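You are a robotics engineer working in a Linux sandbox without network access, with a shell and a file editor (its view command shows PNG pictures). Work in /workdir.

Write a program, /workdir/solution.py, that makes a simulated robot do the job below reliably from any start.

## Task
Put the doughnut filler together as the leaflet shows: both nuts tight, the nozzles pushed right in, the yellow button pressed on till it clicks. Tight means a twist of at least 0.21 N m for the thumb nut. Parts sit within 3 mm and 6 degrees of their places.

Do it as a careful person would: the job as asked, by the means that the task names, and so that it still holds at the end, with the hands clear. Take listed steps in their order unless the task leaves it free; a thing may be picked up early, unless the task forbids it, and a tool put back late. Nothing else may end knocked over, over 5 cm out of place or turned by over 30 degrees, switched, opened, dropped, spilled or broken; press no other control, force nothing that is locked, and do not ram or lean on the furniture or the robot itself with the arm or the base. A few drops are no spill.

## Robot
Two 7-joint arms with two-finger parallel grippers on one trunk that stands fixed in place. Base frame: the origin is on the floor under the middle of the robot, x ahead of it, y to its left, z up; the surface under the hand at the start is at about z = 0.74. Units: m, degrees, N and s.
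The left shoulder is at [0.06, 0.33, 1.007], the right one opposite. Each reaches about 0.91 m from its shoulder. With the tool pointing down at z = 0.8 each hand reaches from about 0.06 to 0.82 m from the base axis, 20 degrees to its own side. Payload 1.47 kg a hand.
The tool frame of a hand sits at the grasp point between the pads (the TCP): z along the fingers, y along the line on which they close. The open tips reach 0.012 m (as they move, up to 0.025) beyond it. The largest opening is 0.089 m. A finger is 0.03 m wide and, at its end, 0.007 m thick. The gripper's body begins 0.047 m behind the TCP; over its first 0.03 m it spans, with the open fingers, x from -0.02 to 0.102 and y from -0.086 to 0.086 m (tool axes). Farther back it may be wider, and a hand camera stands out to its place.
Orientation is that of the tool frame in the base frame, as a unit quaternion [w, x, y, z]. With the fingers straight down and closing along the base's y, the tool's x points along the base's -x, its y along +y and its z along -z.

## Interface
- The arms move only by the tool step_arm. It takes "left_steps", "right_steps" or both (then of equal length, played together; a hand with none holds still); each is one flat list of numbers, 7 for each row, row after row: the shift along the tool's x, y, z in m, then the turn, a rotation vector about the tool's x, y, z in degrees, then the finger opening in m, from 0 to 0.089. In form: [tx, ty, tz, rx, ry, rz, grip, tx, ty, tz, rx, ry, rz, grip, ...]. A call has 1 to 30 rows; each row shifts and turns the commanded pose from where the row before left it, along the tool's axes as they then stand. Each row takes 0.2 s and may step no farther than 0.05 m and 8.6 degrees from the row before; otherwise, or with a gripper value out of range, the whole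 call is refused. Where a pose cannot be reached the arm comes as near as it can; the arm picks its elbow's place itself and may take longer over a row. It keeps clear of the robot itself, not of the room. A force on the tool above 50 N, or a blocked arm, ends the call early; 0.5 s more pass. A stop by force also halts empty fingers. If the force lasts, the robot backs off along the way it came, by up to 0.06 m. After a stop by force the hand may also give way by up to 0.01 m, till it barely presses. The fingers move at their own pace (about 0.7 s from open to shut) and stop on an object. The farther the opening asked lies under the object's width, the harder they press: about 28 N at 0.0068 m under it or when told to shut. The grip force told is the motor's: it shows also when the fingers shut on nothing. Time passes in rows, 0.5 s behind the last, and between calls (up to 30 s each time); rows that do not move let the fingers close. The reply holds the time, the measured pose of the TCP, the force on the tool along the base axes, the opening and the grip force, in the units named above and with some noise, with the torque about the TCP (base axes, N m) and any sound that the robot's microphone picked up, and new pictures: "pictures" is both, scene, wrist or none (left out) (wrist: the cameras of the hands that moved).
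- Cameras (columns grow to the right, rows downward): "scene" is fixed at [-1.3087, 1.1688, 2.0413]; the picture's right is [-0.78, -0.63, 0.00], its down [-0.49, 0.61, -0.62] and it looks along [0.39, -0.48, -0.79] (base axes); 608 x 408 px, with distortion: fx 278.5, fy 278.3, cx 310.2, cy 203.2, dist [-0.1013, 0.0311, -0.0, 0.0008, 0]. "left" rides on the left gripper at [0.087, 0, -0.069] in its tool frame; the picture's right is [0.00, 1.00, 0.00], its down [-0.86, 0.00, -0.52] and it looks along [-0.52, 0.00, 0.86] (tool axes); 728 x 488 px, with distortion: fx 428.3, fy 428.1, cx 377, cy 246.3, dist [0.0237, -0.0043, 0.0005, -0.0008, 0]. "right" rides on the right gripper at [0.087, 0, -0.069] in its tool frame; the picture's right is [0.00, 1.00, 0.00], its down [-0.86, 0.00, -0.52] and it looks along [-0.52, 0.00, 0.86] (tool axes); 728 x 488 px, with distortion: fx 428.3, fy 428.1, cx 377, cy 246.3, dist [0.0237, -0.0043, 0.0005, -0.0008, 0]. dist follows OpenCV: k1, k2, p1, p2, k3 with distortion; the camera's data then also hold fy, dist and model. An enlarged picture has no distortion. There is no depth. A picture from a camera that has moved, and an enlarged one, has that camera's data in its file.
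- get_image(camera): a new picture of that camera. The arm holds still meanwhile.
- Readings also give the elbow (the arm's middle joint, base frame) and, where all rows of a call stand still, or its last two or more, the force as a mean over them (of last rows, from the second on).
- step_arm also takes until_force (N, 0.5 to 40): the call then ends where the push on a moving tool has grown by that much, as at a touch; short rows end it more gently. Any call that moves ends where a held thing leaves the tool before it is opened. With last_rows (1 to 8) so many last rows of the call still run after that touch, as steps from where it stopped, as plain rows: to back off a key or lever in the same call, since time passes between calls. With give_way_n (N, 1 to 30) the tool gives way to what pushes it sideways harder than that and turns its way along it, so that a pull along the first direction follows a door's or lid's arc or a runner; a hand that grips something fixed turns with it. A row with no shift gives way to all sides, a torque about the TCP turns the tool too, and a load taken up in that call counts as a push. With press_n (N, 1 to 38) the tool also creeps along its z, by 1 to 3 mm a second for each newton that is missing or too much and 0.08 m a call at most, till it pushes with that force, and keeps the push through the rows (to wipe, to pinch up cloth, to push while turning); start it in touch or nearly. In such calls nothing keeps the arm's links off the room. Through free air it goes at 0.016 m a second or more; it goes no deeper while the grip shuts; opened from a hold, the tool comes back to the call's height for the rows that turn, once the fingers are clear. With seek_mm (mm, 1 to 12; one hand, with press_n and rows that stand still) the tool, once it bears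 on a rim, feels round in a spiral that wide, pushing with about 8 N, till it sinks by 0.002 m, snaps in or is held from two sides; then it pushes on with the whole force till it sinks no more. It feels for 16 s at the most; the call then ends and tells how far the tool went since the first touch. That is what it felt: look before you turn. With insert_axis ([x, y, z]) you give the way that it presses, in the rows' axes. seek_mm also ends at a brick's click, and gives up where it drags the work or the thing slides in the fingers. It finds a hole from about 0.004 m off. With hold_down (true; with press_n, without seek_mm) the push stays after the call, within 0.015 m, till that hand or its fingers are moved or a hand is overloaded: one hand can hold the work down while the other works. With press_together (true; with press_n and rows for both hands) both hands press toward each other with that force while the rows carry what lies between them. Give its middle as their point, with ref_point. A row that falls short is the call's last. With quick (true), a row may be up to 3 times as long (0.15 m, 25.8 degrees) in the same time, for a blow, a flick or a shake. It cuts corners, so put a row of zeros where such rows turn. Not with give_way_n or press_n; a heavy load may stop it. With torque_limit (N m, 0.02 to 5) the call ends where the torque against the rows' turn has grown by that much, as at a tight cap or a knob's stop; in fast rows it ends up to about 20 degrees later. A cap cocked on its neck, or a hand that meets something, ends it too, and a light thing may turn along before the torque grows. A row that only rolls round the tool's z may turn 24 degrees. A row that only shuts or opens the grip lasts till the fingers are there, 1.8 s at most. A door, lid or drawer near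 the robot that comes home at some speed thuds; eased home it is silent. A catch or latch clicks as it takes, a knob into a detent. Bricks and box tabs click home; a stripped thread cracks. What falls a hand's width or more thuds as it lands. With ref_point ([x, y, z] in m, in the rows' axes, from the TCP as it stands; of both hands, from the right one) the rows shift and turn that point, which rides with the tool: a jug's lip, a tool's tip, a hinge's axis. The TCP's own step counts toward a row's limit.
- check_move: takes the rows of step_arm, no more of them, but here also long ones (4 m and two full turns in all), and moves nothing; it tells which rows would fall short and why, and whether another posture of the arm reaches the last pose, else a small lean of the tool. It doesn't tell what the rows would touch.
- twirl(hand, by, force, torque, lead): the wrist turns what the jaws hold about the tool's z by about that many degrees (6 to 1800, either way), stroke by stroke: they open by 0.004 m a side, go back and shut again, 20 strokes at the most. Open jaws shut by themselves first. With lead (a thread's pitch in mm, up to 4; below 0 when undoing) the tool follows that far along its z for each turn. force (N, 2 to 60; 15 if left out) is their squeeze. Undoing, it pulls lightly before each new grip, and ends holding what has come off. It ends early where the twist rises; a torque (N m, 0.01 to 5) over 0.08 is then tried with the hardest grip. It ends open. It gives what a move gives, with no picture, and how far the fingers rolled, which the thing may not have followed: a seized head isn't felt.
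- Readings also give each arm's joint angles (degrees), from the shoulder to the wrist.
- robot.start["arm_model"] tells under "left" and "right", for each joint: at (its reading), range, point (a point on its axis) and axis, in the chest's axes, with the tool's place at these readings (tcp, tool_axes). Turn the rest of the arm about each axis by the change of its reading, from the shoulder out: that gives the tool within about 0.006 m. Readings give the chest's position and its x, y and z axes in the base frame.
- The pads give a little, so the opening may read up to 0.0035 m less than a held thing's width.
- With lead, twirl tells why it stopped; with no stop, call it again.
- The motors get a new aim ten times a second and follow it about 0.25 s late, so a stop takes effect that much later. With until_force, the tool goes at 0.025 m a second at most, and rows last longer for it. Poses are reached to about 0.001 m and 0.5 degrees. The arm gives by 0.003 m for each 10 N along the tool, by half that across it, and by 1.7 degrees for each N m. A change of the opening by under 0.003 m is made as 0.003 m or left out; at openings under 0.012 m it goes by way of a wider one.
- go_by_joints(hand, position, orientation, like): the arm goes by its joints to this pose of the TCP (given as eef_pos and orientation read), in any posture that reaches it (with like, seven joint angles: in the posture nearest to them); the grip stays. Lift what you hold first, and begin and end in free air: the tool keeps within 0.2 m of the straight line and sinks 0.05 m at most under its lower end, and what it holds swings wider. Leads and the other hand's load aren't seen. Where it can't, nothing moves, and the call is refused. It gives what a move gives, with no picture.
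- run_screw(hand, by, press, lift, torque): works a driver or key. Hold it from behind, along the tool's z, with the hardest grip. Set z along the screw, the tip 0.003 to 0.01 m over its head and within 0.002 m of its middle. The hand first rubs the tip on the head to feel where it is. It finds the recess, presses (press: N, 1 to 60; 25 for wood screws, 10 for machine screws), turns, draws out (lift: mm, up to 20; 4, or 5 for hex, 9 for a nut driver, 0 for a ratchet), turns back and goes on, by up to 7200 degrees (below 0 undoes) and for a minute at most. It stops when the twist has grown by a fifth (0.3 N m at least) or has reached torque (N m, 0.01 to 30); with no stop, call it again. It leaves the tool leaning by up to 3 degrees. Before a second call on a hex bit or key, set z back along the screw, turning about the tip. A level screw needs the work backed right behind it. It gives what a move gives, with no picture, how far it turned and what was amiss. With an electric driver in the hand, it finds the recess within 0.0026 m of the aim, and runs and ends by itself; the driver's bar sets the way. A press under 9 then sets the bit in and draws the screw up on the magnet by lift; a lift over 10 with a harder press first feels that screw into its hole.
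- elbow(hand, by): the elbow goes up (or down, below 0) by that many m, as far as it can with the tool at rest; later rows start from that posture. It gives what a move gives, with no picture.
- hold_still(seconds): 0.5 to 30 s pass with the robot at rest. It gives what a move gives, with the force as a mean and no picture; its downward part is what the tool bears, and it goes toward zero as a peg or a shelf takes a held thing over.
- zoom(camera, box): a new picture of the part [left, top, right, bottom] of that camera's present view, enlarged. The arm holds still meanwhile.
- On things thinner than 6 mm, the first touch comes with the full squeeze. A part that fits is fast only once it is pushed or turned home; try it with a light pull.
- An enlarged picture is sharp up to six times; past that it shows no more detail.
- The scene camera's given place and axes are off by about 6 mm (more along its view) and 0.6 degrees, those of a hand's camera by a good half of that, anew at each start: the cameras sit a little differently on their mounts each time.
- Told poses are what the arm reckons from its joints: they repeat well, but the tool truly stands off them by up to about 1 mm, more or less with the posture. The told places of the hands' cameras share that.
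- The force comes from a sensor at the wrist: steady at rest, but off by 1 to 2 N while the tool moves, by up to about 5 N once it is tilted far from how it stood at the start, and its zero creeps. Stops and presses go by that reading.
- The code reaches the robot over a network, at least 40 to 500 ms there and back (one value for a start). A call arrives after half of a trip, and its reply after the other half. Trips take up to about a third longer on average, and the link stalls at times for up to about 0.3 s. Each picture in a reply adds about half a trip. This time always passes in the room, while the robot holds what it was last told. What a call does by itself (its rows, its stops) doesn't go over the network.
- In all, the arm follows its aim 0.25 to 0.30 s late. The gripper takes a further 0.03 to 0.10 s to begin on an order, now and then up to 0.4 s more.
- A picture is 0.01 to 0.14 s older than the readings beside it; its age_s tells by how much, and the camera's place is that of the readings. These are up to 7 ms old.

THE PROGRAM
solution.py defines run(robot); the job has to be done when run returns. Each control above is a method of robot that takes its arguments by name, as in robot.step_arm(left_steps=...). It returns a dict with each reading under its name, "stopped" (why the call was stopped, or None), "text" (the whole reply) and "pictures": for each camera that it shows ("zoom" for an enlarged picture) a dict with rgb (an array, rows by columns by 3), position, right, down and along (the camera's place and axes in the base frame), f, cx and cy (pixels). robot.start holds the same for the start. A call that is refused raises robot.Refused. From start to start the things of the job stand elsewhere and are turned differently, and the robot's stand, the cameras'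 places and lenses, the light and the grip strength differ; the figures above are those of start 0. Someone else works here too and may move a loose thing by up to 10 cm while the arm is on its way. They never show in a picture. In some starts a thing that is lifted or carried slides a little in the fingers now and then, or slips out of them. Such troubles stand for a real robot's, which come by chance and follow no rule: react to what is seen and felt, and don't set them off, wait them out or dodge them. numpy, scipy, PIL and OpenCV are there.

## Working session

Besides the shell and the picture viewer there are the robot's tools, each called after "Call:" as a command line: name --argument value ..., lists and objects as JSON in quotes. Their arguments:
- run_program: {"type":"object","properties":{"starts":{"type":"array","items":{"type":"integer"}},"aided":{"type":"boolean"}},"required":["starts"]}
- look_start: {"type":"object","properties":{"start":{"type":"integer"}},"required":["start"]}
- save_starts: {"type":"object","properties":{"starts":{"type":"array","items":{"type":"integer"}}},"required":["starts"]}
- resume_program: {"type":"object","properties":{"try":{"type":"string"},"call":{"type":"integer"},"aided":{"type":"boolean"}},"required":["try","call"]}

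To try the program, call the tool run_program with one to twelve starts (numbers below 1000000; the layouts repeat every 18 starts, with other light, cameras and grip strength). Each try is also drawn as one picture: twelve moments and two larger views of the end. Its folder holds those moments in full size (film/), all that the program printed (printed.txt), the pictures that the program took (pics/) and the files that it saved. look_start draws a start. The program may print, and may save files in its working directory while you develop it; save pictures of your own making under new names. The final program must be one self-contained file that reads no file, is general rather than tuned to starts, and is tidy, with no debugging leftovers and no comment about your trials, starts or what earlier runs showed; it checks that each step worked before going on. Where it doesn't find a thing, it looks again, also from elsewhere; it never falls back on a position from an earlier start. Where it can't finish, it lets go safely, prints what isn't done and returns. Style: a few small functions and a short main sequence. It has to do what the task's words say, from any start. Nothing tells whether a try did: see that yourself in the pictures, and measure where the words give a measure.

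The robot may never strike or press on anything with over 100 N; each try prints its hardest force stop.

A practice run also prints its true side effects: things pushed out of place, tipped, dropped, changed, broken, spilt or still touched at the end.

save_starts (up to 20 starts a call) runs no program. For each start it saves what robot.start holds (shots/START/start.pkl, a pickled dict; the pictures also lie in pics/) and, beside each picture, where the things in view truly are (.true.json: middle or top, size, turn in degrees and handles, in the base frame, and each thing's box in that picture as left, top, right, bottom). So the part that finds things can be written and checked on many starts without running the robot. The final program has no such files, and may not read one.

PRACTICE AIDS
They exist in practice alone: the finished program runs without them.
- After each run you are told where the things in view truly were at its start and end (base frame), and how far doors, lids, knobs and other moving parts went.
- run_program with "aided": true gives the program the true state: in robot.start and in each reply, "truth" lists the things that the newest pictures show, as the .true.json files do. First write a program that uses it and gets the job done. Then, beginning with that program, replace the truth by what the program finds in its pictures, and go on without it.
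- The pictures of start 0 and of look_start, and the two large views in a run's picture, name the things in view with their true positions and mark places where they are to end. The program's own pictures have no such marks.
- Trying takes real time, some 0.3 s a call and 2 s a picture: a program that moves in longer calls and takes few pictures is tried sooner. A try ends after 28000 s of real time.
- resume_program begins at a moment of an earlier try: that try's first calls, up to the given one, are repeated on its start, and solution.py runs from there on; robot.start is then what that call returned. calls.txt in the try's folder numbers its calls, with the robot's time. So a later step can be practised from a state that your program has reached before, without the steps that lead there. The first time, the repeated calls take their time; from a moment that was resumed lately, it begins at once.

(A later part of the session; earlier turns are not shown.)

```bash
cd /workdir; cat src/d_arm.py src/e_survey.py
```

```text
# ---------------------------------------------------------------- the arms

CAMERA = pose(87, 0, -69, pitch=-31.1) @ pose(yaw=90)
WIDE = 89.0
JOINT_RANGES = np.array([[-140, 140], [-80, 118], [-175, 175], [38, 181], [-175, 175], [-95, 178], [-175, 175.0]])
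UPPER_ARM, FOREARM, WRIST = np.array([[52.5, 0, 293], [-77.5, 0, 342.5], [-76, 0, 247]])


def about(axis, angles):
    return Rotation.from_rotvec(np.outer(angles, np.eye(3)[axis])).as_matrix()


def posture(side, T):
    """The easiest joint angles for this tool pose and their strain (inf if out of reach); side is +1 for left."""
    q7 = np.radians(np.arange(-174, 175, 2.0)).repeat(2)
    R6 = T[:3, :3] @ np.diag([-1, -1, 1]) @ about(2, -q7)
    d6 = (T[:3, 3] - shoulder(side)) @ R6 - WRIST
    with np.errstate(invalid="ignore"):
        cosine = ((d6 ** 2).sum(1) - UPPER_ARM @ UPPER_ARM - FOREARM @ FOREARM) / 2 / norm(UPPER_ARM) / norm(FOREARM)
        q4 = np.arccos(cosine) + np.arctan2(*UPPER_ARM[::2]) - np.arctan2(*FOREARM[::2])
        d4 = about(1, -np.nan_to_num(q4)) @ UPPER_ARM + FOREARM
        swing = np.arccos(d4[:, 2] / np.hypot(d6[:, 0], d6[:, 2]))
    q6 = np.arctan2(-d6[:, 0], d6[:, 2]) + np.resize([1, -1], len(q7)) * swing
    solved = np.isfinite(q4 + q6)
    if not solved.any():
        return None, np.inf
    q4, q6, q7, d4, d6, R6 = (a[solved] for a in (q4, q6, q7, d4, d6, R6))
    d5 = np.einsum("nij,nj->ni", about(1, q6), d6)
    q5 = np.arctan2(-d5[:, 1] * d4[:, 0], d5[:, 0] * d4[:, 0])
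    R3 = R6 @ about(1, -q6) @ about(2, -q5) @ about(1, -q4)
    q = np.c_[np.arctan2(R3[:, 1, 2], R3[:, 0, 2]), np.arccos(np.clip(R3[:, 2, 2], -1, 1)),
              np.arctan2(R3[:, 2, 1], -R3[:, 2, 0]), q4, q5, q6, q7]
    q = np.degrees(q) * np.resize([-side, 1], 7)
    q = np.vstack([q, q * [1, -1, 1, 1, 1, 1, 1] + [180, 0, 180, 0, 0, 0, 0]])
    middle = JOINT_RANGES.mean(1)
    q = (q - middle + 180) % 360 - 180 + middle
    room = np.minimum(q - JOINT_RANGES[:, 0], JOINT_RANGES[:, 1] - q)
    strain = (q[:, 2] / 60) ** 2 + (q[:, 4] / 60) ** 2 + (np.maximum(0, 20 - room) ** 2).sum(1) / 200
    strain[(room.min(1) < 0) | (strain > 4)] = np.inf
    return q[strain.argmin()], strain.min()


def shoulder(side):
    return np.array([60, 330 * side, 1007.0])


class Arm:
    def __init__(self, robot, hand):
        self.robot, self.hand, self.side = robot, hand, 1 if hand == "left" else -1
        self.mount, self.opening = np.zeros(6), WIDE
        self.load, self.hold = None, None       # the held part and its pose in the tool frame
        self.seen = None                        # that pose as the camera alone makes it out
        self.origin = None                      # where the held part was taken from
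        self.heard = ""                         # the sounds since this was last cleared
        self.read(robot.start)
        self.aim = self.pose                    # the commanded pose

    def read(self, reply):
        self.reply, self.width = reply, 1000 * reply[self.hand + "_width"]
        self.force = np.array(reply[self.hand + "_ft_force"])
        self.pose = pose(*1000 * np.array(reply[self.hand + "_eef_pos"]))
        self.pose[:3, :3] = Rotation.from_quat(np.roll(reply[self.hand + "_orientation"], -1)).as_matrix()
        if self.load:
            self.load.pose = self.pose @ self.hold

    def call(self, control, aim=None, **arguments):
        """Works a control that is meant to end at `aim`; returns why it stopped early, if it did."""
        try:
            self.read(getattr(self.robot, control)(**arguments))
        except self.robot.Refused as refusal:
            raise Setback(f"{control} was refused: {refusal}") from None
        self.aim = self.pose if aim is None or self.reply["stopped"] or self.off(aim) > 8 else aim
        self.heard += "".join(line for line in self.reply["text"].splitlines() if line.startswith("heard"))
        if self.load and (not self.grips(self.load) or "left the tool" in (self.reply["stopped"] or "")):
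            part, self.load = self.load, None
            raise Setback(f"the {part.name} slipped out of the fingers")
        return self.reply["stopped"]

    def grips(self, part):
        return self.width > max(0.8, part.width - 5)

    def play(self, rows, aim=None, **options):
        """Plays rows of (shift, turn) at the present opening."""
        steps = [float(v) for row in rows for v in (*np.divide(row[:3], 1000), *row[3:], self.opening / 1000)]
        return self.call("step_arm", aim, **{self.hand + "_steps": steps}, **options)

    def follow(self, poses, **options):
        for first in range(0, len(poses), 30):
            leg = poses[first:first + 30]
            rows = [np.r_[(B - A)[:3, 3] @ A[:3, :3], turn_between(A, B)] for A, B in zip([self.aim, *leg], leg)]
            if self.play(rows, leg[-1], **options) or self.off(leg[-1]) > 8:
                break
        return self.reply["stopped"]

    def path(self, T, pace, roll=0.0):
        """Poses on the straight way to T, `pace` mm apart; so much of the turn is made by rolling the wrist."""
        unrolled = T @ pose(yaw=-roll)
        rows = max(norm((T - self.aim)[:3, 3]) / pace, (norm(turn_between(self.aim, unrolled)) + abs(roll)) / 7)
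        return [between(self.aim, unrolled, s) @ pose(yaw=s * roll) for s in np.linspace(0, 1, int(rows + 2))[1:]]

    def feel(self, T, pace, force):
        """Moves toward T till something pushes back with this force."""
        return self.follow(self.path(T, pace), until_force=force)

    def go(self, T, pace=35.0):
        """Glides through free air and makes sure of getting there."""
        stopped = self.follow(self.path(T, pace))
        if not stopped and self.off(T) > 2:
            note("  go: off by %.1f" % self.off(T))  #DEV
            self.aim = self.pose
            stopped = self.follow(self.path(T, 10))
        if stopped or self.off(T) > 8:
            raise Setback(f"the {self.hand} hand did not arrive ({stopped or 'out of reach'})")

    def off(self, T):
        return max(norm((T - self.pose)[:3, 3]), norm(turn_between(self.pose, T)))

    def swing(self, T):
        """Goes by the joints; for use between poses high over the table."""
        joints, strain = posture(self.side, T)
        if strain == np.inf:
            raise Setback(f"the {self.hand} hand cannot reach that far")
        orientation = np.roll(Rotation.from_matrix(T[:3, :3]).as_quat(), 1)
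        if self.call("go_by_joints", T, hand=self.hand, position=(T[:3, 3] / 1000).tolist(),
                     orientation=orientation.tolist(), like=joints.tolist()):
            raise Setback(f"the {self.hand} arm was stopped: {self.reply['stopped']}")

    def grip(self, opening):
        self.opening = float(np.clip(opening, 0, WIDE))
        self.play(np.zeros((1, 6)), self.aim)

    def look(self):
        self.play(np.zeros((1, 6)), self.aim, pictures="wrist")
        picture = self.reply["pictures"][self.hand]
        blockers = [carry(self.pose, cloud) for cloud in gripper(round(self.width)).clouds[:8]]
        if self.load:
            blockers.append(carry(self.load.pose, self.load.hull))
        return View(picture, self.mount, blockers)

    def outward(self, point):
        """The bearing of a point from this arm's shoulder."""
        dx, dy, _ = point - shoulder(self.side)
        return np.degrees(np.arctan2(dy, dx))

    def viewpoint(self, target, turn, height):
        """A tool pose, at least `height` up, whose camera looks at the target from about overhead."""
        for lean, tilt in itertools.product(range(0, 60, 8), (15, 30)):
            T = pose(*target, self.outward(target), -lean) @ pose(yaw=turn, pitch=tilt) @ DOWN
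            sight = (T @ CAMERA)[:3, 2]
            T = shifted(T, -T[:3, :3] @ CAMERA[:3, 3])
            T = shifted(T, sight * (height - T[2, 3]) / sight[2])
            if sight[2] < -0.6 and posture(self.side, T)[1] < 1.5:
                return T
        return None


# ---------------------------------------------------------------- the worktop

SWING_MARGIN, CARRY_MARGIN, PEG_TOP = 65, 14, 46
SURE = 0.68
LEANS = [(0, 0), (14, 0), (-14, 0), (28, 0), (-28, 0), (0, 22), (0, -22)]   # how a long part may lie across something


class Bench:
    """The two arms and what is known of the things in front of them."""

    def __init__(self, robot):
        self.arms = [Arm(robot, "left"), Arm(robot, "right")]
        self.parts = make_parts()
        self.boards = make_boards()
        self.machine = [self.parts["base"]]
        self.keep_out = [Body([Cone(85, TABLE, 85, 1100)], pose(*shoulder(arm.side)[:2])) for arm in self.arms]

    def things(self, *without):
        return [b for b in (*self.parts.values(), *self.boards) if b.pose is not None and b not in without]

    def ceiling(self, *without):
        return max(body.top() for body in self.things(*without)) if self.things() else TABLE + 150

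    def above(self, T, load, hold, margin):
        """T raised till the hand and its load are this much higher than everything on the table."""
        lowest = carry(T, gripper(0).hull)[:, 2].min()
        if load:
            lowest = min(lowest, carry(T @ hold, load.hull)[:, 2].min())
        return shifted(T, [0, 0, max(0, self.ceiling(load) + margin - lowest)])

    def aloft(self, arm, T, load=None, hold=None, margin=SWING_MARGIN):
        """The pose above T, drawn in toward the shoulder as far as needed; None if out of reach."""
        T = self.above(T, load, hold, margin)
        inward = unit((shoulder(arm.side) - T[:3, 3]) * [1, 1, 0])
        for distance in range(0, 200, 25):
            if posture(arm.side, shifted(T, inward * distance))[1] < 3:
                return shifted(T, inward * distance)
        return None

    def rise(self, arm):
        high = self.aloft(arm, arm.aim, arm.load, arm.hold)
        if high is not None and high[2, 3] > arm.aim[2, 3] + 5:
            arm.go(high, 20 if arm.load else 35)

    def park(self, arm):
        spot = pose(290, 500 * arm.side, 1110, 90 * arm.side) @ DOWN
        if arm.off(spot) > 10:
            self.rise(arm)
            arm.swing(spot)

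    def swing_over(self, arm, T):
        """Brings the tool high over T by way of the free air, with the other arm out of the way."""
        self.park(self.arms[arm is self.arms[0]])
        self.rise(arm)
        high = self.aloft(arm, T, arm.load, arm.hold)
        if high is None:
            raise Setback(f"the {arm.hand} hand cannot get over that place")
        if arm.off(high) > 3:
            arm.swing(high)

    def low_way(self, arm, T):
        """Poses on the straight way to over T that keep the hand and its load just clear of what lies below."""
        ground = relief([(body, body.pose) for body in self.things(arm.load) + self.keep_out])
        ground = np.maximum(cv2.dilate(ground, np.ones((7, 7))), TABLE + PEG_TOP) + CARRY_MARGIN
        roll = arm.side * (arm.reply[arm.hand + "_joint angles"][6] - posture(arm.side, T)[0][6])
        poses, hand = [arm.aim] + arm.path(T, 18, roll), gripper(arm.load.width)
        needs = [U[2, 3] + (ground + relief([(hand, U), (arm.load, U @ arm.hold)], -1)).max() for U in poses]
        rows = np.arange(len(poses))
        heights = np.max([need - 25 * np.maximum(abs(rows - row) - 1, 0) for row, need in enumerate(needs)], axis=0)
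        heights = np.max([heights, arm.aim[2, 3] - 25 * rows, T[2, 3] - 25 * rows[::-1]], axis=0)
        return [shifted(U, (height - U[2, 3]) * UP) for U, height in zip(poses, heights)]

    def carry_over(self, arm, T):
        """Carries the load over T, slowly and low down; by the joints only where that way is out of reach."""
        self.park(self.arms[arm is self.arms[0]])
        if posture(arm.side, T)[1] < np.inf:
            poses = self.low_way(arm, T)
            if all(posture(arm.side, U)[1] < np.inf for U in poses):
                arm.go(poses[0], 15)
                if DROP(arm, poses): return  #DEV
                arm.follow(poses[1:])
                note("  carried", np.array([U[2, 3] - TABLE for U in poses]).round()[::3], "off %.1f" % arm.off(poses[-1]), arm.reply["stopped"], np.array(arm.reply[arm.hand + "_joint angles"]))  #DEV
                if arm.off(poses[-1]) < 8:
                    return
        note("  carry by joints")  #DEV
        self.swing_over(arm, T)

    def travel(self, arm, T):
        self.swing_over(arm, T)
        arm.go(T)

    def look_at(self, arm, target, turns, height=1050):
        """Pictures of a spot with the hand turned these ways; ways out of reach are left out."""
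        views = []
        for turn in turns:
            T = arm.viewpoint(np.array(target, float), turn * arm.side, max(height, self.ceiling() + 95))
            if T is not None:
                self.swing_over(arm, T)
                views.append(arm.look())
        return views


def survey(bench):
    """Finds the boards and the base, calibrates the hand cameras on them, and notes the parts' rests."""
    views, boards = {arm: [] for arm in bench.arms}, []
    for x in (540, 720):
        for arm, y in itertools.product(bench.arms, (60, 330, 600)):
            views[arm] += bench.look_at(arm, (x, y * arm.side, TABLE), [-60], 1110)
        boards = blue_boards(sum(views.values(), []))
        if len(boards) == 2:
            break
    else:
        raise Setback("the drying boards were not found")
    for arm, board in list(zip(bench.arms, boards))[::-1]:
        views[arm] += bench.look_at(arm, board[:3, 3], (-135, -50, 50, 135))
    read_survey(bench, views)


def laden_board(bench, board, rests):
    """A board with its parts on their rests, as one body."""
    solids = board.solids[:1]
    for name, rest in rests.items():
        for solid in map(copy.copy, bench.parts[name].solids):
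            solid.at = rest @ solid.at
            solids.append(solid)
    return Body(solids, spacing=6)


def read_survey(bench, views):
    laden = [laden_board(bench, *pair) for pair in zip(bench.boards, RESTS)]
    roughs = blue_boards(sum(views.values(), []))
    for arm, rough in zip(bench.arms, roughs):
        places = [rough @ pose(yaw=half + turn) for half in (0, 180) for turn in (-6, -3, 0, 3, 6)]
        options = [(*scan(body, views[arm][-4:], places, 30, 10)[0], body) for body in laden if body.pose is None]
        _, place, body = max(options, key=lambda option: option[0])
        body.pose = scan(body, views[arm][-4:], [place @ pose(yaw=turn) for turn in range(-2, 3)], 9, 3)[0][1]
        calibrate([body], views[arm])
    base, middle = bench.parts["base"], pose(*(laden[0].pose + laden[1].pose)[:3, 3] / 2)
    best = clearest(sum(views.values(), []), middle[:3, 3], 3)
    base.pose = scan(base, best, [middle @ pose(yaw=yaw) for yaw in range(0, 360, 5)], 160, 8)[0][1]
    fit([base], best)
    for arm in bench.arms:
        calibrate(laden, views[arm])
    for board, body, rests in zip(bench.boards, laden, RESTS):
        board.pose = body.pose
        for name, rest in rests.items():
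            bench.parts[name].pose = body.pose @ rest
    leaflet = laden[0].pose @ pose(20, 200, roll=-25)
    bench.keep_out.append(Body([Box(600, 10, z, z + 31) for z in range(0, 310, 31)], leaflet))


def clearest(views, point, count):
    """The views that show most of the table round a point."""
    around = point + np.array([(x, y, 20) for x in range(-120, 121, 30) for y in range(-120, 121, 30)])
    return sorted(views, key=lambda view: -view.pick(view.open, view.project(around)).mean())[:count]


def lies(part, spot, tilt, step, lean=np.eye(4)):
    """The poses in which a part can rest on a level spot with this tilt, `step` degrees apart."""
    rest = lean @ pose(roll=tilt)
    turns = [0] if part.ways > 2 and abs(rest[2, 2]) > 0.999 else range(0, 360, step)
    rest = shifted(rest, -np.r_[carry(rest, part.middle)[:2], carry(rest, part.hull)[:, 2].min()])
    return [pose(*spot, turn) @ rest for turn in turns]


def laid_flat(part, ground):
    """The part's pose on the level ground below it, if it lies nearly like that; else None."""
    spot = np.r_[part.centre()[:2], ground[tuple(cell(part.centre())[::-1])]]
    places = [place for tilt in part.tilts for place in lies(part, spot, tilt, 2)]
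    axes = slice(2, 3) if part.ways > 2 else slice(0, 3)
    best = min(places, key=lambda place: norm((place - part.pose)[:3, axes]))
    near = norm((best - part.pose)[:3, axes]) < 0.15 and norm(carry(best, part.middle) - part.centre()) < 7
    return best if near else None


def has_its_hue(part, views):
    """Whether the pictures show the part's colour where it is taken to be."""
    inner = carry(part.pose, part.middle + 0.8 * (part.hull - part.middle))
    seen = np.concatenate([hues(view.pick(view.rgb, view.project(inner))) for view in views])
    return part.hue is None or np.mean(np.abs(seen - part.hue) < 20) > 0.2


def settle(part, place, views, others, ground):
    """Fits a part from a rough pose; returns how credible the outcome is, from 0 to about 1, and the pose."""
    def credit(slack):
        quality = np.nan_to_num(fit([part], views, slack, others))
        FEAT.append((quality, likeness(part, views, part.pose, part.pose[None], 1.5)[0], clearance(part, part.pose, others), slack[2] == 0, has_its_hue(part, views), part.pose))  #DEV
        return (quality + likeness(part, views, part.pose, part.pose[None], 1.5)[0]) / 2 * has_its_hue(part, views)

    part.pose = place
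    fit([part], views, LOOSE / 2, others)
    found = [(credit(LOOSE / 4) * (clearance(part, part.pose, others) < 4), part.pose)]
    part.pose = laid_flat(part, ground)
    if part.pose is not None:
        found.append((credit(FLAT / 2) + 0.1, part.pose))
    return max(found, key=lambda item: item[0])


def pick_out(bench, part, views, spot):
    """Searches the pictures for a part round a spot; returns the best match's credibility and pose."""
    last, others = part.pose, bench.things(part, *(bench.machine if part in bench.machine else ()))
    ground = np.maximum(relief([(body, body.pose) for body in others]), TABLE)
    ground = cv2.morphologyEx(ground, cv2.MORPH_OPEN, np.ones((4, 4)))
    seats = [seat_of(bench, step) for step in STEPS if step.part == part.name]
    rests = [board.pose @ rests[part.name] for board, rests in zip(bench.boards, RESTS) if part.name in rests]
    found = [settle(part, place, views, others, ground) for place in [last, *seats, *rests]]
    note("  find known", part.name, [v.index for v in views], np.array([f[0] for f in found]))  #DEV
    FEAT.append(None)  #DEV
    if max(credit for credit, _ in found) < SURE:
        for view in views:
            view.ignore(others, bench.keep_out[2:])
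        leans = LEANS if 40 < part.radius < 120 else LEANS[:1]
        places = [place for tilt, lean in itertools.product(part.tilts, leans)
                  for place in lies(part, spot, tilt, 8 if part.radius > 60 else 12, pose(0, 0, 0, 0, *lean))]
        guesses = scan(part, views, places, 140, 7 if part.radius < 60 else 10, ground)
        guesses = sorted((climb(part, views, place) for place in spread_out(part, guesses, 30)), key=lambda item: -item[0])
        for place in spread_out(part, guesses, 6):
            credit, settled = settle(part, place, views, others, ground)
            found.append((credit + np.clip(0.04 * (2 + clearance(part, settled, others)), -0.2, 0), settled))
            note("  find", "%.2f %.2f" % ([s for s, p in guesses if p is place][0], found[-1][0]), carry(settled, part.middle), desc(settled)[3:], "%.1f" % clearance(part, settled, others))  #DEV
    part.pose = last
    return max(found, key=lambda item: item[0])


def spread_out(part, ranked, count):
    """The first poses of a ranked list, with no more than a sixth of them at any one spot."""
    chosen = []
    for _, place in ranked:
        if sum(norm((carry(place, part.middle) - carry(other, part.middle))[:2]) < 15 for other in chosen) <= count // 6:
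            chosen.append(place)
        if len(chosen) == count:
            break
    return chosen


def find(bench, part):
    """Looks for a part round the spot where it was last, and then all over the table."""
    last = part.pose
    spots = [part.centre()] + [carry(board.pose, np.array([x, 0, 0])) for board in bench.boards for x in (-100, 100)]
    for spot in spots + [bench.parts["base"].centre()]:
        spot[2] = TABLE + BOARD_TOP
        arm = min(bench.arms, key=lambda arm: norm(shoulder(arm.side) - spot))
        if not arm.load:
            arm.grip(WIDE)
        views = bench.look_at(arm, spot, (-90, 0, 90), 1000)
        if views and pick_out(bench, part, views, spot):
            for rider in bench.machine[1:] if part is bench.machine[0] else ():
                rider.pose = part.pose @ inv(last) @ rider.pose
            return
    raise Setback(f"the {part.name} was not found")
```

```bash
cd /workdir; cat src/f_plan.py; cat src/z_dev.py
```

```text
# ---------------------------------------------------------------- planning

HOVER = 50.0            # how far the empty hand stands back along its fingers
Plan = collections.namedtuple("Plan", "cost arm grasp target")


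def opening_for(part):
    return part.width + (8 if part.name.startswith("nozzle") else 14)


def sweeps_clear(body, hold, poses, others):
    """Whether a body that rides on the tool touches nothing on the straight ways between these poses."""
    for A, B in zip(poses, poses[1:]):
        for share in np.linspace(0, 1, 2 + int(norm((B - A)[:3, 3]) / 30)):
            if clearance(body, between(A, B, share) @ hold, others) < 0.4:
                return False
    return True


def stop_is_clear(bench, arm, part, grasp, place, away):
    """Whether the hand gets to a part at this place empty, and off with it by `away` and upward."""
    T, hold, others = place @ grasp, inv(grasp), bench.things(part) + bench.keep_out
    back, off, opened, shut = T @ pose(z=-HOVER), shifted(T, away), gripper(opening_for(part)), gripper(part.width)
    if not (sweeps_clear(shut, np.eye(4), [T, off], others) and sweeps_clear(opened, np.eye(4), [T, back], others)):
        return False
    empty, laden = bench.aloft(arm, back), bench.aloft(arm, off, part, hold, CARRY_MARGIN)
    return (empty is not None and laden is not None and sweeps_clear(opened, np.eye(4), [back, empty], others)
            and sweeps_clear(shut, np.eye(4), [off, laden], others) and sweeps_clear(part, hold, [off, laden], others))


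def best_stop(bench, arm, part, grasp, places, away):
    """The least strain with which the hand can have the part at one of these places, and the tool's pose there."""
    options = []
    for way in [way for place in places for way in part.alike(place)]:
        T = way @ grasp
        possible = T[2, 2] < 0.05 and carry(T, gripper(part.width).hull)[:, 2].min() > TABLE
        strain = posture(arm.side, T)[1] if possible else np.inf
        if strain < np.inf:
            strain = max(strain, *(posture(arm.side, U)[1] for U in (T @ pose(z=-HOVER), shifted(T, away))))
            options.append((strain + 3 * (1 + T[2, 2]), way))
    for strain, way in sorted(options, key=lambda option: option[0]):
        if strain < np.inf and stop_is_clear(bench, arm, part, grasp, way, away):
            return strain, way @ grasp
    return np.inf, None


def plan_move(bench, part, targets, away=30 * UP, upright=False, lift=30 * UP):
    """The easiest hand and grasp to take the part to a target, coming in from `away`; None if there is none."""
    best = Plan(np.inf, None, None, None)
    for (cost, grasp), arm in itertools.product(part.grasps, bench.arms):
        if cost < best.cost and not (upright and norm(grasp[:2, 2:]) > 0.01):
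            taking, source = best_stop(bench, arm, part, grasp, [part.pose], lift)
            if cost + taking < best.cost:
                giving, target = best_stop(bench, arm, part, grasp, targets, away)
                if cost + taking + giving < best.cost:
                    best = Plan(cost + taking + giving, arm, inv(part.pose) @ source, target @ inv(source) @ part.pose)
    return best if best.arm else None


def seat_of(bench, step):
    return bench.parts[step.host].pose @ step.seat


def approach_of(bench, step):
    return seat_of(bench, step)[:3, 2] * (step.travel + 20)


def misfit(bench, step):
    """How far a part is off its seat: sideways, short of it along its axis, and turned."""
    part = bench.parts[step.part]
    seat = nearest_way(part, seat_of(bench, step))
    shift, turn = carry(inv(seat) @ part.pose, part.middle) - part.middle, turn_between(seat, part.pose)
    return norm(shift[:2]), shift[2], norm(turn[:2] if part.ways > 2 else turn)


def nearest_way(part, place):
    return min(part.alike(place), key=lambda way: norm(turn_between(way, part.pose)))


def plan_step(bench, step):
    target = seat_of(bench, step) @ pose(z=step.left)
    return plan_move(bench, bench.parts[step.part], [target], approach_of(bench, step))


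def plan_hold(bench, step):
    """A hold on a part that is entered on its seat; for a nut, one that can turn it."""
    part, away = bench.parts[step.part], approach_of(bench, step)
    return plan_move(bench, part, [part.pose], away, part.name.startswith("nut"), away)


def plan_relay(bench, step):
    """A move to a free rest on a board, from where the part can be fitted or at least lies better."""
    part = bench.parts[step.part]
    start, others = part.pose, bench.things(part)
    now = np.degrees(np.arccos(np.clip(start[2, 2], -1, 1)))
    spots = [(board.pose @ rest)[:3, 3] + UP for board, rests in zip(bench.boards, RESTS)
             for rest in rests.values() if rest[2, 3] == BOARD_TOP]
    spots.sort(key=lambda spot: norm(spot - seat_of(bench, step)[:3, 3]))
    for tilt, spot in itertools.product([tilt for tilt in part.tilts if tilt < now + 20], spots):
        places = [place for place in lies(part, spot, tilt, 45) if clearance(part, place, others) > 0.5]
        plan = plan_move(bench, part, places) if places else None
        if plan:
            part.pose = plan.target
            helps = tilt < now - 45 or plan_step(bench, step)
            part.pose = start
            if helps:
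                return plan
    raise Setback(f"no hand can bring the {part.name} to its place")


def steps_out_of_reach(bench, place):
    """How many of the steps up to the nuts no hand could do with the base at this place."""
    known, count = {part: part.pose for part in bench.parts.values()}, 0
    bench.parts["base"].pose = place
    for step in STEPS[:8]:
        count += plan_step(bench, step) is None
        bench.parts[step.part].pose = seat_of(bench, step)
        count += step.part.startswith("nut") and plan_hold(bench, step) is None
    for part, old in known.items():
        part.pose = old
    return count


# ---- dev only
import pickle, time, traceback
np.set_printoptions(precision=2, suppress=True, linewidth=200)
LOG = []; FEAT = []
def desc(T):
    import warnings; warnings.simplefilter('ignore')
    return np.r_[T[:3, 3], Rotation.from_matrix(T[:3, :3]).as_euler('ZYX', degrees=True)]
_look = Arm.look
def look(self):
    v = _look(self)
    pic = dict(self.reply['pictures'][self.hand]); pic['rgb'] = None
    LOG.append(dict(hand=self.hand, pic=pic, pose=self.pose, width=self.width, mount=self.mount.copy(), t=self.reply['time_s'],
                    load=self.load and self.load.name, hold=self.hold, seen=self.seen, truth=self.reply.get('truth'),
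                    poses={n: p.pose for n, p in BENCH[0].parts.items()}, boards=[b.pose for b in BENCH[0].boards], machine=[p.name for p in BENCH[0].machine]))
    v.index = len(LOG) - 1
    return v
def odd(arm):
    return ' | '.join(l for l in arm.reply['text'].splitlines() if not l.startswith(('left_', 'right_', 'chest', 'time_s')) and 'joints allow' not in l)
Arm.look = look
BENCH = []
_init = Bench.__init__
def init(self, robot): _init(self, robot); BENCH[:] = [self]
Bench.__init__ = init
def save_log(): pickle.dump(LOG, open('log.pkl', 'wb'))
def note(*a): print('[%d %.0fs]' % (CALLS[0], NOW[0]), *a, flush=True)
CALLS, NOW, CKPT = [0], [0.0], {}
class Counted:
    def __init__(s, robot): s._r = robot; s.start = robot.start; s.Refused = robot.Refused
    def __getattr__(s, n):
        f = getattr(s._r, n)
        def g(**k):
            CALLS[0] += 1
            r = f(**k); NOW[0] = r.get('time_s', NOW[0])
            if 'left_eef_pos' in r: s.last = CALLS[0]
            return r
        return g
def checkpoint(bench, name):
    CKPT[name] = dict(call=CALLS[0], poses={n: p.pose for n, p in bench.parts.items()}, boards=[b.pose for b in bench.boards],
                      machine=[p.name for p in bench.machine], arms=[(a.mount.copy(), a.opening, a.load and a.load.name, a.hold) for a in bench.arms])
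    pickle.dump(CKPT, open('ckpt.pkl', 'wb')); save_log(); note('==', name, time.strftime('%H:%M:%S'), 'cpu %.0f' % time.process_time())
def restore(bench, c):
    CALLS[0] = c['call']
    for n, T in c['poses'].items(): bench.parts[n].pose = T
    for b, T in zip(bench.boards, c['boards']): b.pose = T
    bench.machine = [bench.parts[n] for n in c['machine']]
    for a, (m, o, l, h) in zip(bench.arms, c['arms']): a.mount[:] = m; a.opening = o; a.load = l and bench.parts[l]; a.hold = h
RESUME = None
```

```bash
cd /workdir; cat src/g_task.py
```

```text
# ---------------------------------------------------------------- handling

SIDEWAYS = np.array([0, 1.5, 0, 0, 0, 1.0])     # how closing fingers shift a part, in the tool frame
SLIDING = np.array([3, 0.3, 3, 0.3, 4, 0.3])    # how it can slide between them
CLOSE = np.array([1.5, 1.5, 0.7, 0, 0, 0.5])    # how far the filler may be off its last known place
PLAY = np.array([0.7, 0.7, 0, 0, 0, 0.3])       # the play of a part on its seat
PITCH, TIGHT = 1.25, 0.3


def take(bench, part, plan):
    """Hovers over a part, makes sure of where it is, and grips it."""
    arm, expected = plan.arm, part.pose
    arm.opening = opening_for(part)
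    bench.travel(arm, expected @ plan.grasp @ pose(z=-HOVER))
    turn = 4 if part.name.startswith("nut") else part.ways <= 2 or expected[2, 2] < 0.99
    view = arm.look()
    quality = fit([part], [view], FLAT * [1, 1, 1, 1, 1, turn], bench.things())
    note("pick", part.name, arm.hand, "lean %.0f" % np.degrees(np.arccos(-arm.pose[2, 2].clip(-1, 1))), "view", view.index, "q %.2f" % quality, "moved", desc(inv(expected) @ part.pose))  #DEV
    if quality < 0.2:
        part.pose = expected
        raise Setback(f"the {part.name} is not where it was")
    T = part.pose @ plan.grasp
    arm.go(T @ pose(z=-30))
    arm.feel(T, 5, 8)
    if arm.off(T) > 3:
        note("  met", arm.reply["stopped"], desc(inv(T) @ arm.pose))  #DEV
        raise Setback(f"the fingers met something on the way to the {part.name}")
    arm.grip(part.width - 8)
    note("  gripped", arm.width, arm.reply[arm.hand + "_grasp_force"], "force", arm.force, "off", desc(inv(T) @ arm.pose))  #DEV
    if not arm.grips(part) or arm.width > part.width + 8:
        raise Setback(f"the {part.name} is not between the fingers")
    arm.load, arm.hold, arm.origin = part, inv(arm.pose) @ part.pose, None


def pick_up(bench, part, plan):
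    take(bench, part, plan)
    arm = plan.arm
    view = arm.look()
    before = arm.hold  #DEV
    fit([part], [view], SIDEWAYS, frame=arm.pose, held=True)
    arm.hold, arm.origin = inv(arm.pose) @ part.pose, part.pose
    quality = fit([part], [view], SLIDING / 2, frame=arm.pose, held=True)
    arm.seen = inv(arm.pose) @ part.pose
    note("  held view", view.index, "q %.2f" % quality, "side", desc(arm.hold @ inv(before)), "seen", desc(arm.seen @ inv(arm.hold)))  #DEV
    arm.go(shifted(arm.aim, 30 * UP), 10)
    note("  lifted", arm.width, "force", arm.force)  #DEV


def release(arm):
    """Opens the fingers and draws the hand back along them."""
    if arm.load:
        part, arm.load = arm.load, None
        arm.grip(opening_for(part))
    arm.go(arm.aim @ pose(z=-HOVER), 17)


def set_down(arm):
    """Lowers the held part till it rests on something, and lets go of it."""
    height = carry(arm.load.pose, arm.load.hull)[:, 2].min() - TABLE
    arm.feel(shifted(arm.aim, -UP * (height + 3)), 5, 5)
    release(arm)


def lay_down(bench, arm, place):
    over = shifted(place @ inv(arm.hold), 25 * UP)
    bench.carry_over(arm, over)
    arm.go(over, 15)
    set_down(arm)


def check_hold(arm, view):
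    """Allows for the held part having slid in the fingers."""
    part = arm.load
    part.pose = arm.pose @ arm.seen
    unmoved = fit([part], [view], np.full(6, 0.02), frame=arm.pose, held=True)
    quality = fit([part], [view], SLIDING, frame=arm.pose, held=True)
    seen = inv(arm.pose) @ part.pose
    slid = norm(carry(seen, part.hull) - carry(arm.seen, part.hull), axis=1).max()
    note("  hold view", view.index, "q %.2f %.2f" % (unmoved, quality), "slid %.1f" % slid, desc(seen @ inv(arm.seen)))  #DEV
    if quality > unmoved + 0.15 and slid > 1.5:
        arm.hold, arm.seen = seen @ inv(arm.seen) @ arm.hold, seen
    part.pose = arm.pose @ arm.hold


def check_machine(bench, views, others=()):
    """Corrects the filler's place by these pictures, if they show enough of it."""
    before = bench.machine[0].pose  #DEV
    sunk = TABLE - bench.machine[0].pose[2, 3]
    for body in bench.machine:
        body.pose = shifted(body.pose, sunk * UP)
    quality = fit(bench.machine, views, CLOSE, others, least=60)
    note("  machine view", [view.index for view in views], "q %.2f" % quality, "moved", desc(inv(before) @ bench.machine[0].pose)[:4])  #DEV
    if quality < 0.2:
        raise Setback("the filler is not where it was")


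def line_up(bench, arm, step, way):
    """Brings the held part before its seat and looks at both; returns the tool pose that seats it."""
    def home():
        return seat_of(bench, step) @ way @ inv(arm.hold)

    bench.carry_over(arm, shifted(home(), approach_of(bench, step)))
    views = []
    for _ in range(2):
        views.append(arm.look())
        check_machine(bench, views)
        before = seat_of(bench, step)  #DEV
        if bench.parts[step.host] is not bench.machine[0]:
            quality = fit([bench.parts[step.host]], views, PLAY, bench.machine, least=30)
            note("  host q %.2f" % quality, "moved", desc(inv(before) @ seat_of(bench, step))[:4])  #DEV
        check_hold(arm, views[-1])
        over = shifted(home(), approach_of(bench, step))
        if arm.off(over) < 5:
            break
        arm.go(over, 15)
    return home()


def press(arm, axis, force, rows=np.zeros((10, 6)), **options):
    """Pushes against the axis with this force, through these rows."""
    arm.play(rows, press_n=force, insert_axis=(-axis @ arm.pose[:3, :3]).tolist(), **options)


def waggle(arm, axis):
    """Turns a long part to and fro under a light push, for when only one of its ends has gone in."""
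    turns = np.diff(np.r_[0, np.sin(np.arange(1, 17) * np.pi / 4) * np.linspace(0.5, 1.5, 16)])
    press(arm, axis, 5, [np.r_[0, 0, 0, turn * axis @ arm.pose[:3, :3]] for turn in turns])


def insert(arm, step, home, axis):
    """Slides the held part on, feeling round for the way where it catches; says whether it got there."""
    def short():
        return (arm.pose - home)[:3, 3] @ axis

    def state(what):  #DEV
        note("  " + what, bool(arm.reply["stopped"]), "short %.1f" % short(), "off", desc(inv(shifted(home, axis * short())) @ arm.pose), arm.force, arm.reply[arm.hand + "_moment"], arm.heard)  #DEV
    long = arm.load.ways <= 2
    arm.go(shifted(home, axis * (step.travel - step.left + 4)), 10)
    for leeway in (2, 3, 4):
        arm.feel(shifted(arm.aim, -axis * (short() + 1.5)), 2.5, 5)
        state("lowered")  #DEV
        if short() > leeway:
            press(arm, axis, 6 if long else 9, np.zeros((2, 6)), seek_mm=4)
            state("sought")  #DEV
        if short() > leeway and long:
            waggle(arm, axis)
            state("waggled")  #DEV
        if arm.off(shifted(home, axis * short())) > (3.5 if long else 11):
            break
        if short() < leeway:
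            return True
    return False


def place(bench, step):
    """Takes a part to its seat, if need be by way of a better rest, and enters it there."""
    part = bench.parts[step.part]
    for _ in range(3):
        plan = plan_step(bench, step)
        if plan:
            break
        plan = plan_relay(bench, step)
        note("relay to", desc(plan.target))  #DEV
        pick_up(bench, part, plan)
        lay_down(bench, plan.arm, plan.target)
        find(bench, part)
    else:
        raise Setback(f"no hand can bring the {part.name} to its place")
    arm, way, axis = plan.arm, inv(seat_of(bench, step)) @ plan.target, seat_of(bench, step)[:3, 2]
    pick_up(bench, part, plan)
    for _ in range(3):
        home = line_up(bench, arm, step, way)
        if insert(arm, step, home, axis):
            arm.origin = None
            return arm
        arm.go(shifted(arm.aim, axis * (step.travel + 15 - (arm.pose - home)[:3, 3] @ axis)), 10)
    raise Setback(f"the {part.name} does not go on")


def hold_entered(bench, step):
    plan = plan_hold(bench, step)
    if plan is None:
        raise Setback(f"no hand can get at the {step.part}")
    take(bench, bench.parts[step.part], plan)
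    return plan.arm


def screw_down(bench, step, arm):
    """Turns a nut that sits on its stud till it is tight."""
    if arm and arm.pose[2, 2] > -0.999:
        release(arm)
    if not (arm and arm.load):
        arm = hold_entered(bench, step)
    nut, arm.load, rolled = arm.load, None, 0
    start, left = arm.pose[:3, 3], np.clip(misfit(bench, step)[1], 0, step.left)
    arm.opening = opening_for(nut) - 5
    if NOTWIRL: nut.pose = shifted(nut.pose, 0 * UP); arm.grip(43); return arm  #DEV
    while rolled < 3600:
        stopped = arm.call("twirl", hand=arm.hand, by=720, force=20, torque=TIGHT, lead=PITCH)
        note("  keys", [k for k in arm.reply if not k.startswith(("left", "right"))]); arm.reply.setdefault("fingers rolled", 900)  #DEV
        rolled += abs(arm.reply["fingers rolled"])
        note("  twirled", odd(arm), "at", arm.pose[:3, 3] - start, arm.width, arm.force)  #DEV
        arm.opening = arm.width
        if stopped:
            break
        yaw = np.degrees(np.arctan2(-arm.pose[0, 1], arm.pose[1, 1]))
        arm.go(pose(*start - UP * min(left, rolled * PITCH / 360), yaw) @ DOWN, 2)
    if "torque" not in (stopped or ""):
        raise Setback(f"the {nut.name} did not get tight ({stopped})")
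    return arm


def push_in(bench, step, arm):
    """Pushes an entered nozzle right in."""
    arm = arm or hold_entered(bench, step)
    for force in (13, 18, 25):
        press(arm, seat_of(bench, step)[:3, 2], force)
        note("  pushed", force, odd(arm)[:150], np.array(misfit(bench, step)), arm.force)  #DEV
        if misfit(bench, step)[1] < 1.5:
            break
    return arm


def click_on(bench, step, arm):
    """Presses on the entered button with shut fingers till it clicks."""
    if arm:
        release(arm)
    button, plan = bench.parts[step.part], plan_hold(bench, step)
    if plan is None:
        raise Setback("no hand can get at the button")
    arm, T = plan.arm, button.pose @ plan.grasp
    tips = carry(T, gripper(0).hull)
    T = shifted(T, [*button.centre()[:2], button.top()] - tips[tips[:, 2] < tips[:, 2].min() + 1].mean(0))
    arm.opening = 0
    bench.travel(arm, shifted(T, 25 * UP))
    arm.feel(shifted(T, -6 * UP), 2.5, 5)
    note("  touched", odd(arm)[:100], desc(inv(T) @ arm.pose), arm.force)  #DEV
    for force in (20, 30, 38, 38):
        if not any("snap" in hand.heard for hand in bench.arms):
            press(arm, UP, force)
            note("  pressed", force, odd(arm)[:100], desc(inv(T) @ arm.pose), arm.force, [k for k in arm.reply if "hear" in k])  #DEV
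    if not any("snap" in hand.heard for hand in bench.arms):
        print("The button was pressed as hard as the hand can, but no click was heard.")
    arm.go(shifted(T, 10 * UP), 5)
    arm.opening = opening_for(button)
    return arm


FASTENINGS = {"nut": screw_down, "nozzle": push_in, "button": click_on}


def is_seated(bench, step, leeway):
    side, short, turn = misfit(bench, step)
    if NOTWIRL and "nut" in step.part: short -= 7.3  #DEV
    return np.hypot(side, short) < leeway and turn < 1.5 * leeway


def check_seat(bench, arm, step):
    """Looks whether the part that the hand has just left sits in its place; a doubt gets more pictures."""
    part, views = bench.parts[step.part], [arm.look()]
    way = inv(seat_of(bench, step)) @ nearest_way(part, seat_of(bench, step))
    if NOTWIRL and "nut" in step.part: way = way @ pose(z=7.3)  #DEV
    slack = np.array([0.7, 0.7, 4, 2, 2, 15 if part.name.startswith("nut") else 0.7])
    for turns, leeway in (((), 2), ((-90, 0, 90), 2.8)):
        views += bench.look_at(arm, seat_of(bench, step)[:3, 3], turns, 1000)
        part.pose = seat_of(bench, step) @ way
        check_machine(bench, views, [part])
        part.pose = seat_of(bench, step) @ way
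        quality = fit([part], views, slack, bench.machine, frame=part.pose)
        note("  placed view", [view.index for view in views], "q %.2f" % quality, "misfit", np.array(misfit(bench, step)))  #DEV
        if quality > 0.25 and is_seated(bench, step, leeway):
            part.pose = seat_of(bench, step) @ way
            fit([part], views, PLAY, bench.machine)
            return
    raise Setback(f"the {part.name} does not sit in its place")


def fit_part(bench, step):
    """Does one step of the leaflet, from wherever its part now is."""
    fasten, arm = FASTENINGS.get(step.part.split()[0]), None
    side, short, turn = misfit(bench, step)
    if not (side < 3.5 and turn < 8 and short < step.travel - 2 if fasten else is_seated(bench, step, 2.8)):
        arm = place(bench, step)
    if fasten:
        arm = fasten(bench, step, arm)
    if arm:
        release(arm)
        check_seat(bench, arm, step)
    bench.machine.append(bench.parts[step.part])


def let_go(bench):
    """Frees both hands, whatever they were doing, and lifts them clear."""
    for arm in bench.arms:
        with contextlib.suppress(Setback):
            if arm.load and arm.origin is not None:
                lay_down(bench, arm, arm.origin)
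        with contextlib.suppress(Setback):
            if arm.load and arm.origin is not None:
                set_down(arm)
        with contextlib.suppress(Setback):
            if arm.load or arm.pose[2, 3] < bench.ceiling():
                arm.load = None
                arm.grip(max(arm.opening, arm.width + 8))
                release(arm)
        with contextlib.suppress(Setback):
            bench.rise(arm)


def attempt(bench, part, action, tries=5):
    """Does something with a part; after a setback, lets go, finds things anew and tries again."""
    for count in range(tries):
        try:
            if count:
                find(bench, part)
            return action()
        except Setback as setback:
            print(f"{part.name}: {setback}")
            note("  SETBACK", desc(part.pose))  #DEV
            let_go(bench)
            if "filler" in str(setback):
                find(bench, bench.machine[0])
    raise Setback(f"the {part.name} could not be dealt with")


def bring_base_near(bench):
    """Slides the base toward the robot by its plinth, if it stands too far off to be worked on."""
    base, front = bench.machine[0], -unit(sum(board.pose[:3, 1] for board in bench.boards))
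    room = min((board.pose - base.pose)[:3, 3] @ front for board in bench.boards) + 105
    counts = {}
    for distance in np.arange(0, max(room, 1), 20):
        counts[distance] = steps_out_of_reach(bench, shifted(base.pose, front * distance))
        if counts[distance] == 0:
            break
    distance = min(counts, key=counts.get)
    note("pull", distance, "room", room, counts)  #DEV
    if distance > 0:
        start, shift = base.pose, front * min(distance + 20, room)
        plan = plan_move(bench, base, [shifted(start, shift)])
        if plan is None:
            raise Setback("no hand can pull the base nearer")
        try:
            take(bench, base, plan)
            plan.arm.follow(plan.arm.path(shifted(plan.arm.aim, shift), 6))
            note("  pulled", plan.arm.reply["stopped"], plan.arm.force, plan.arm.width, desc(inv(shifted(start, shift)) @ base.pose))  #DEV
            release(plan.arm)
        finally:
            base.pose = shifted(start, (base.pose - start)[:3, 3] * [1, 1, 0])
        find(bench, base)
```

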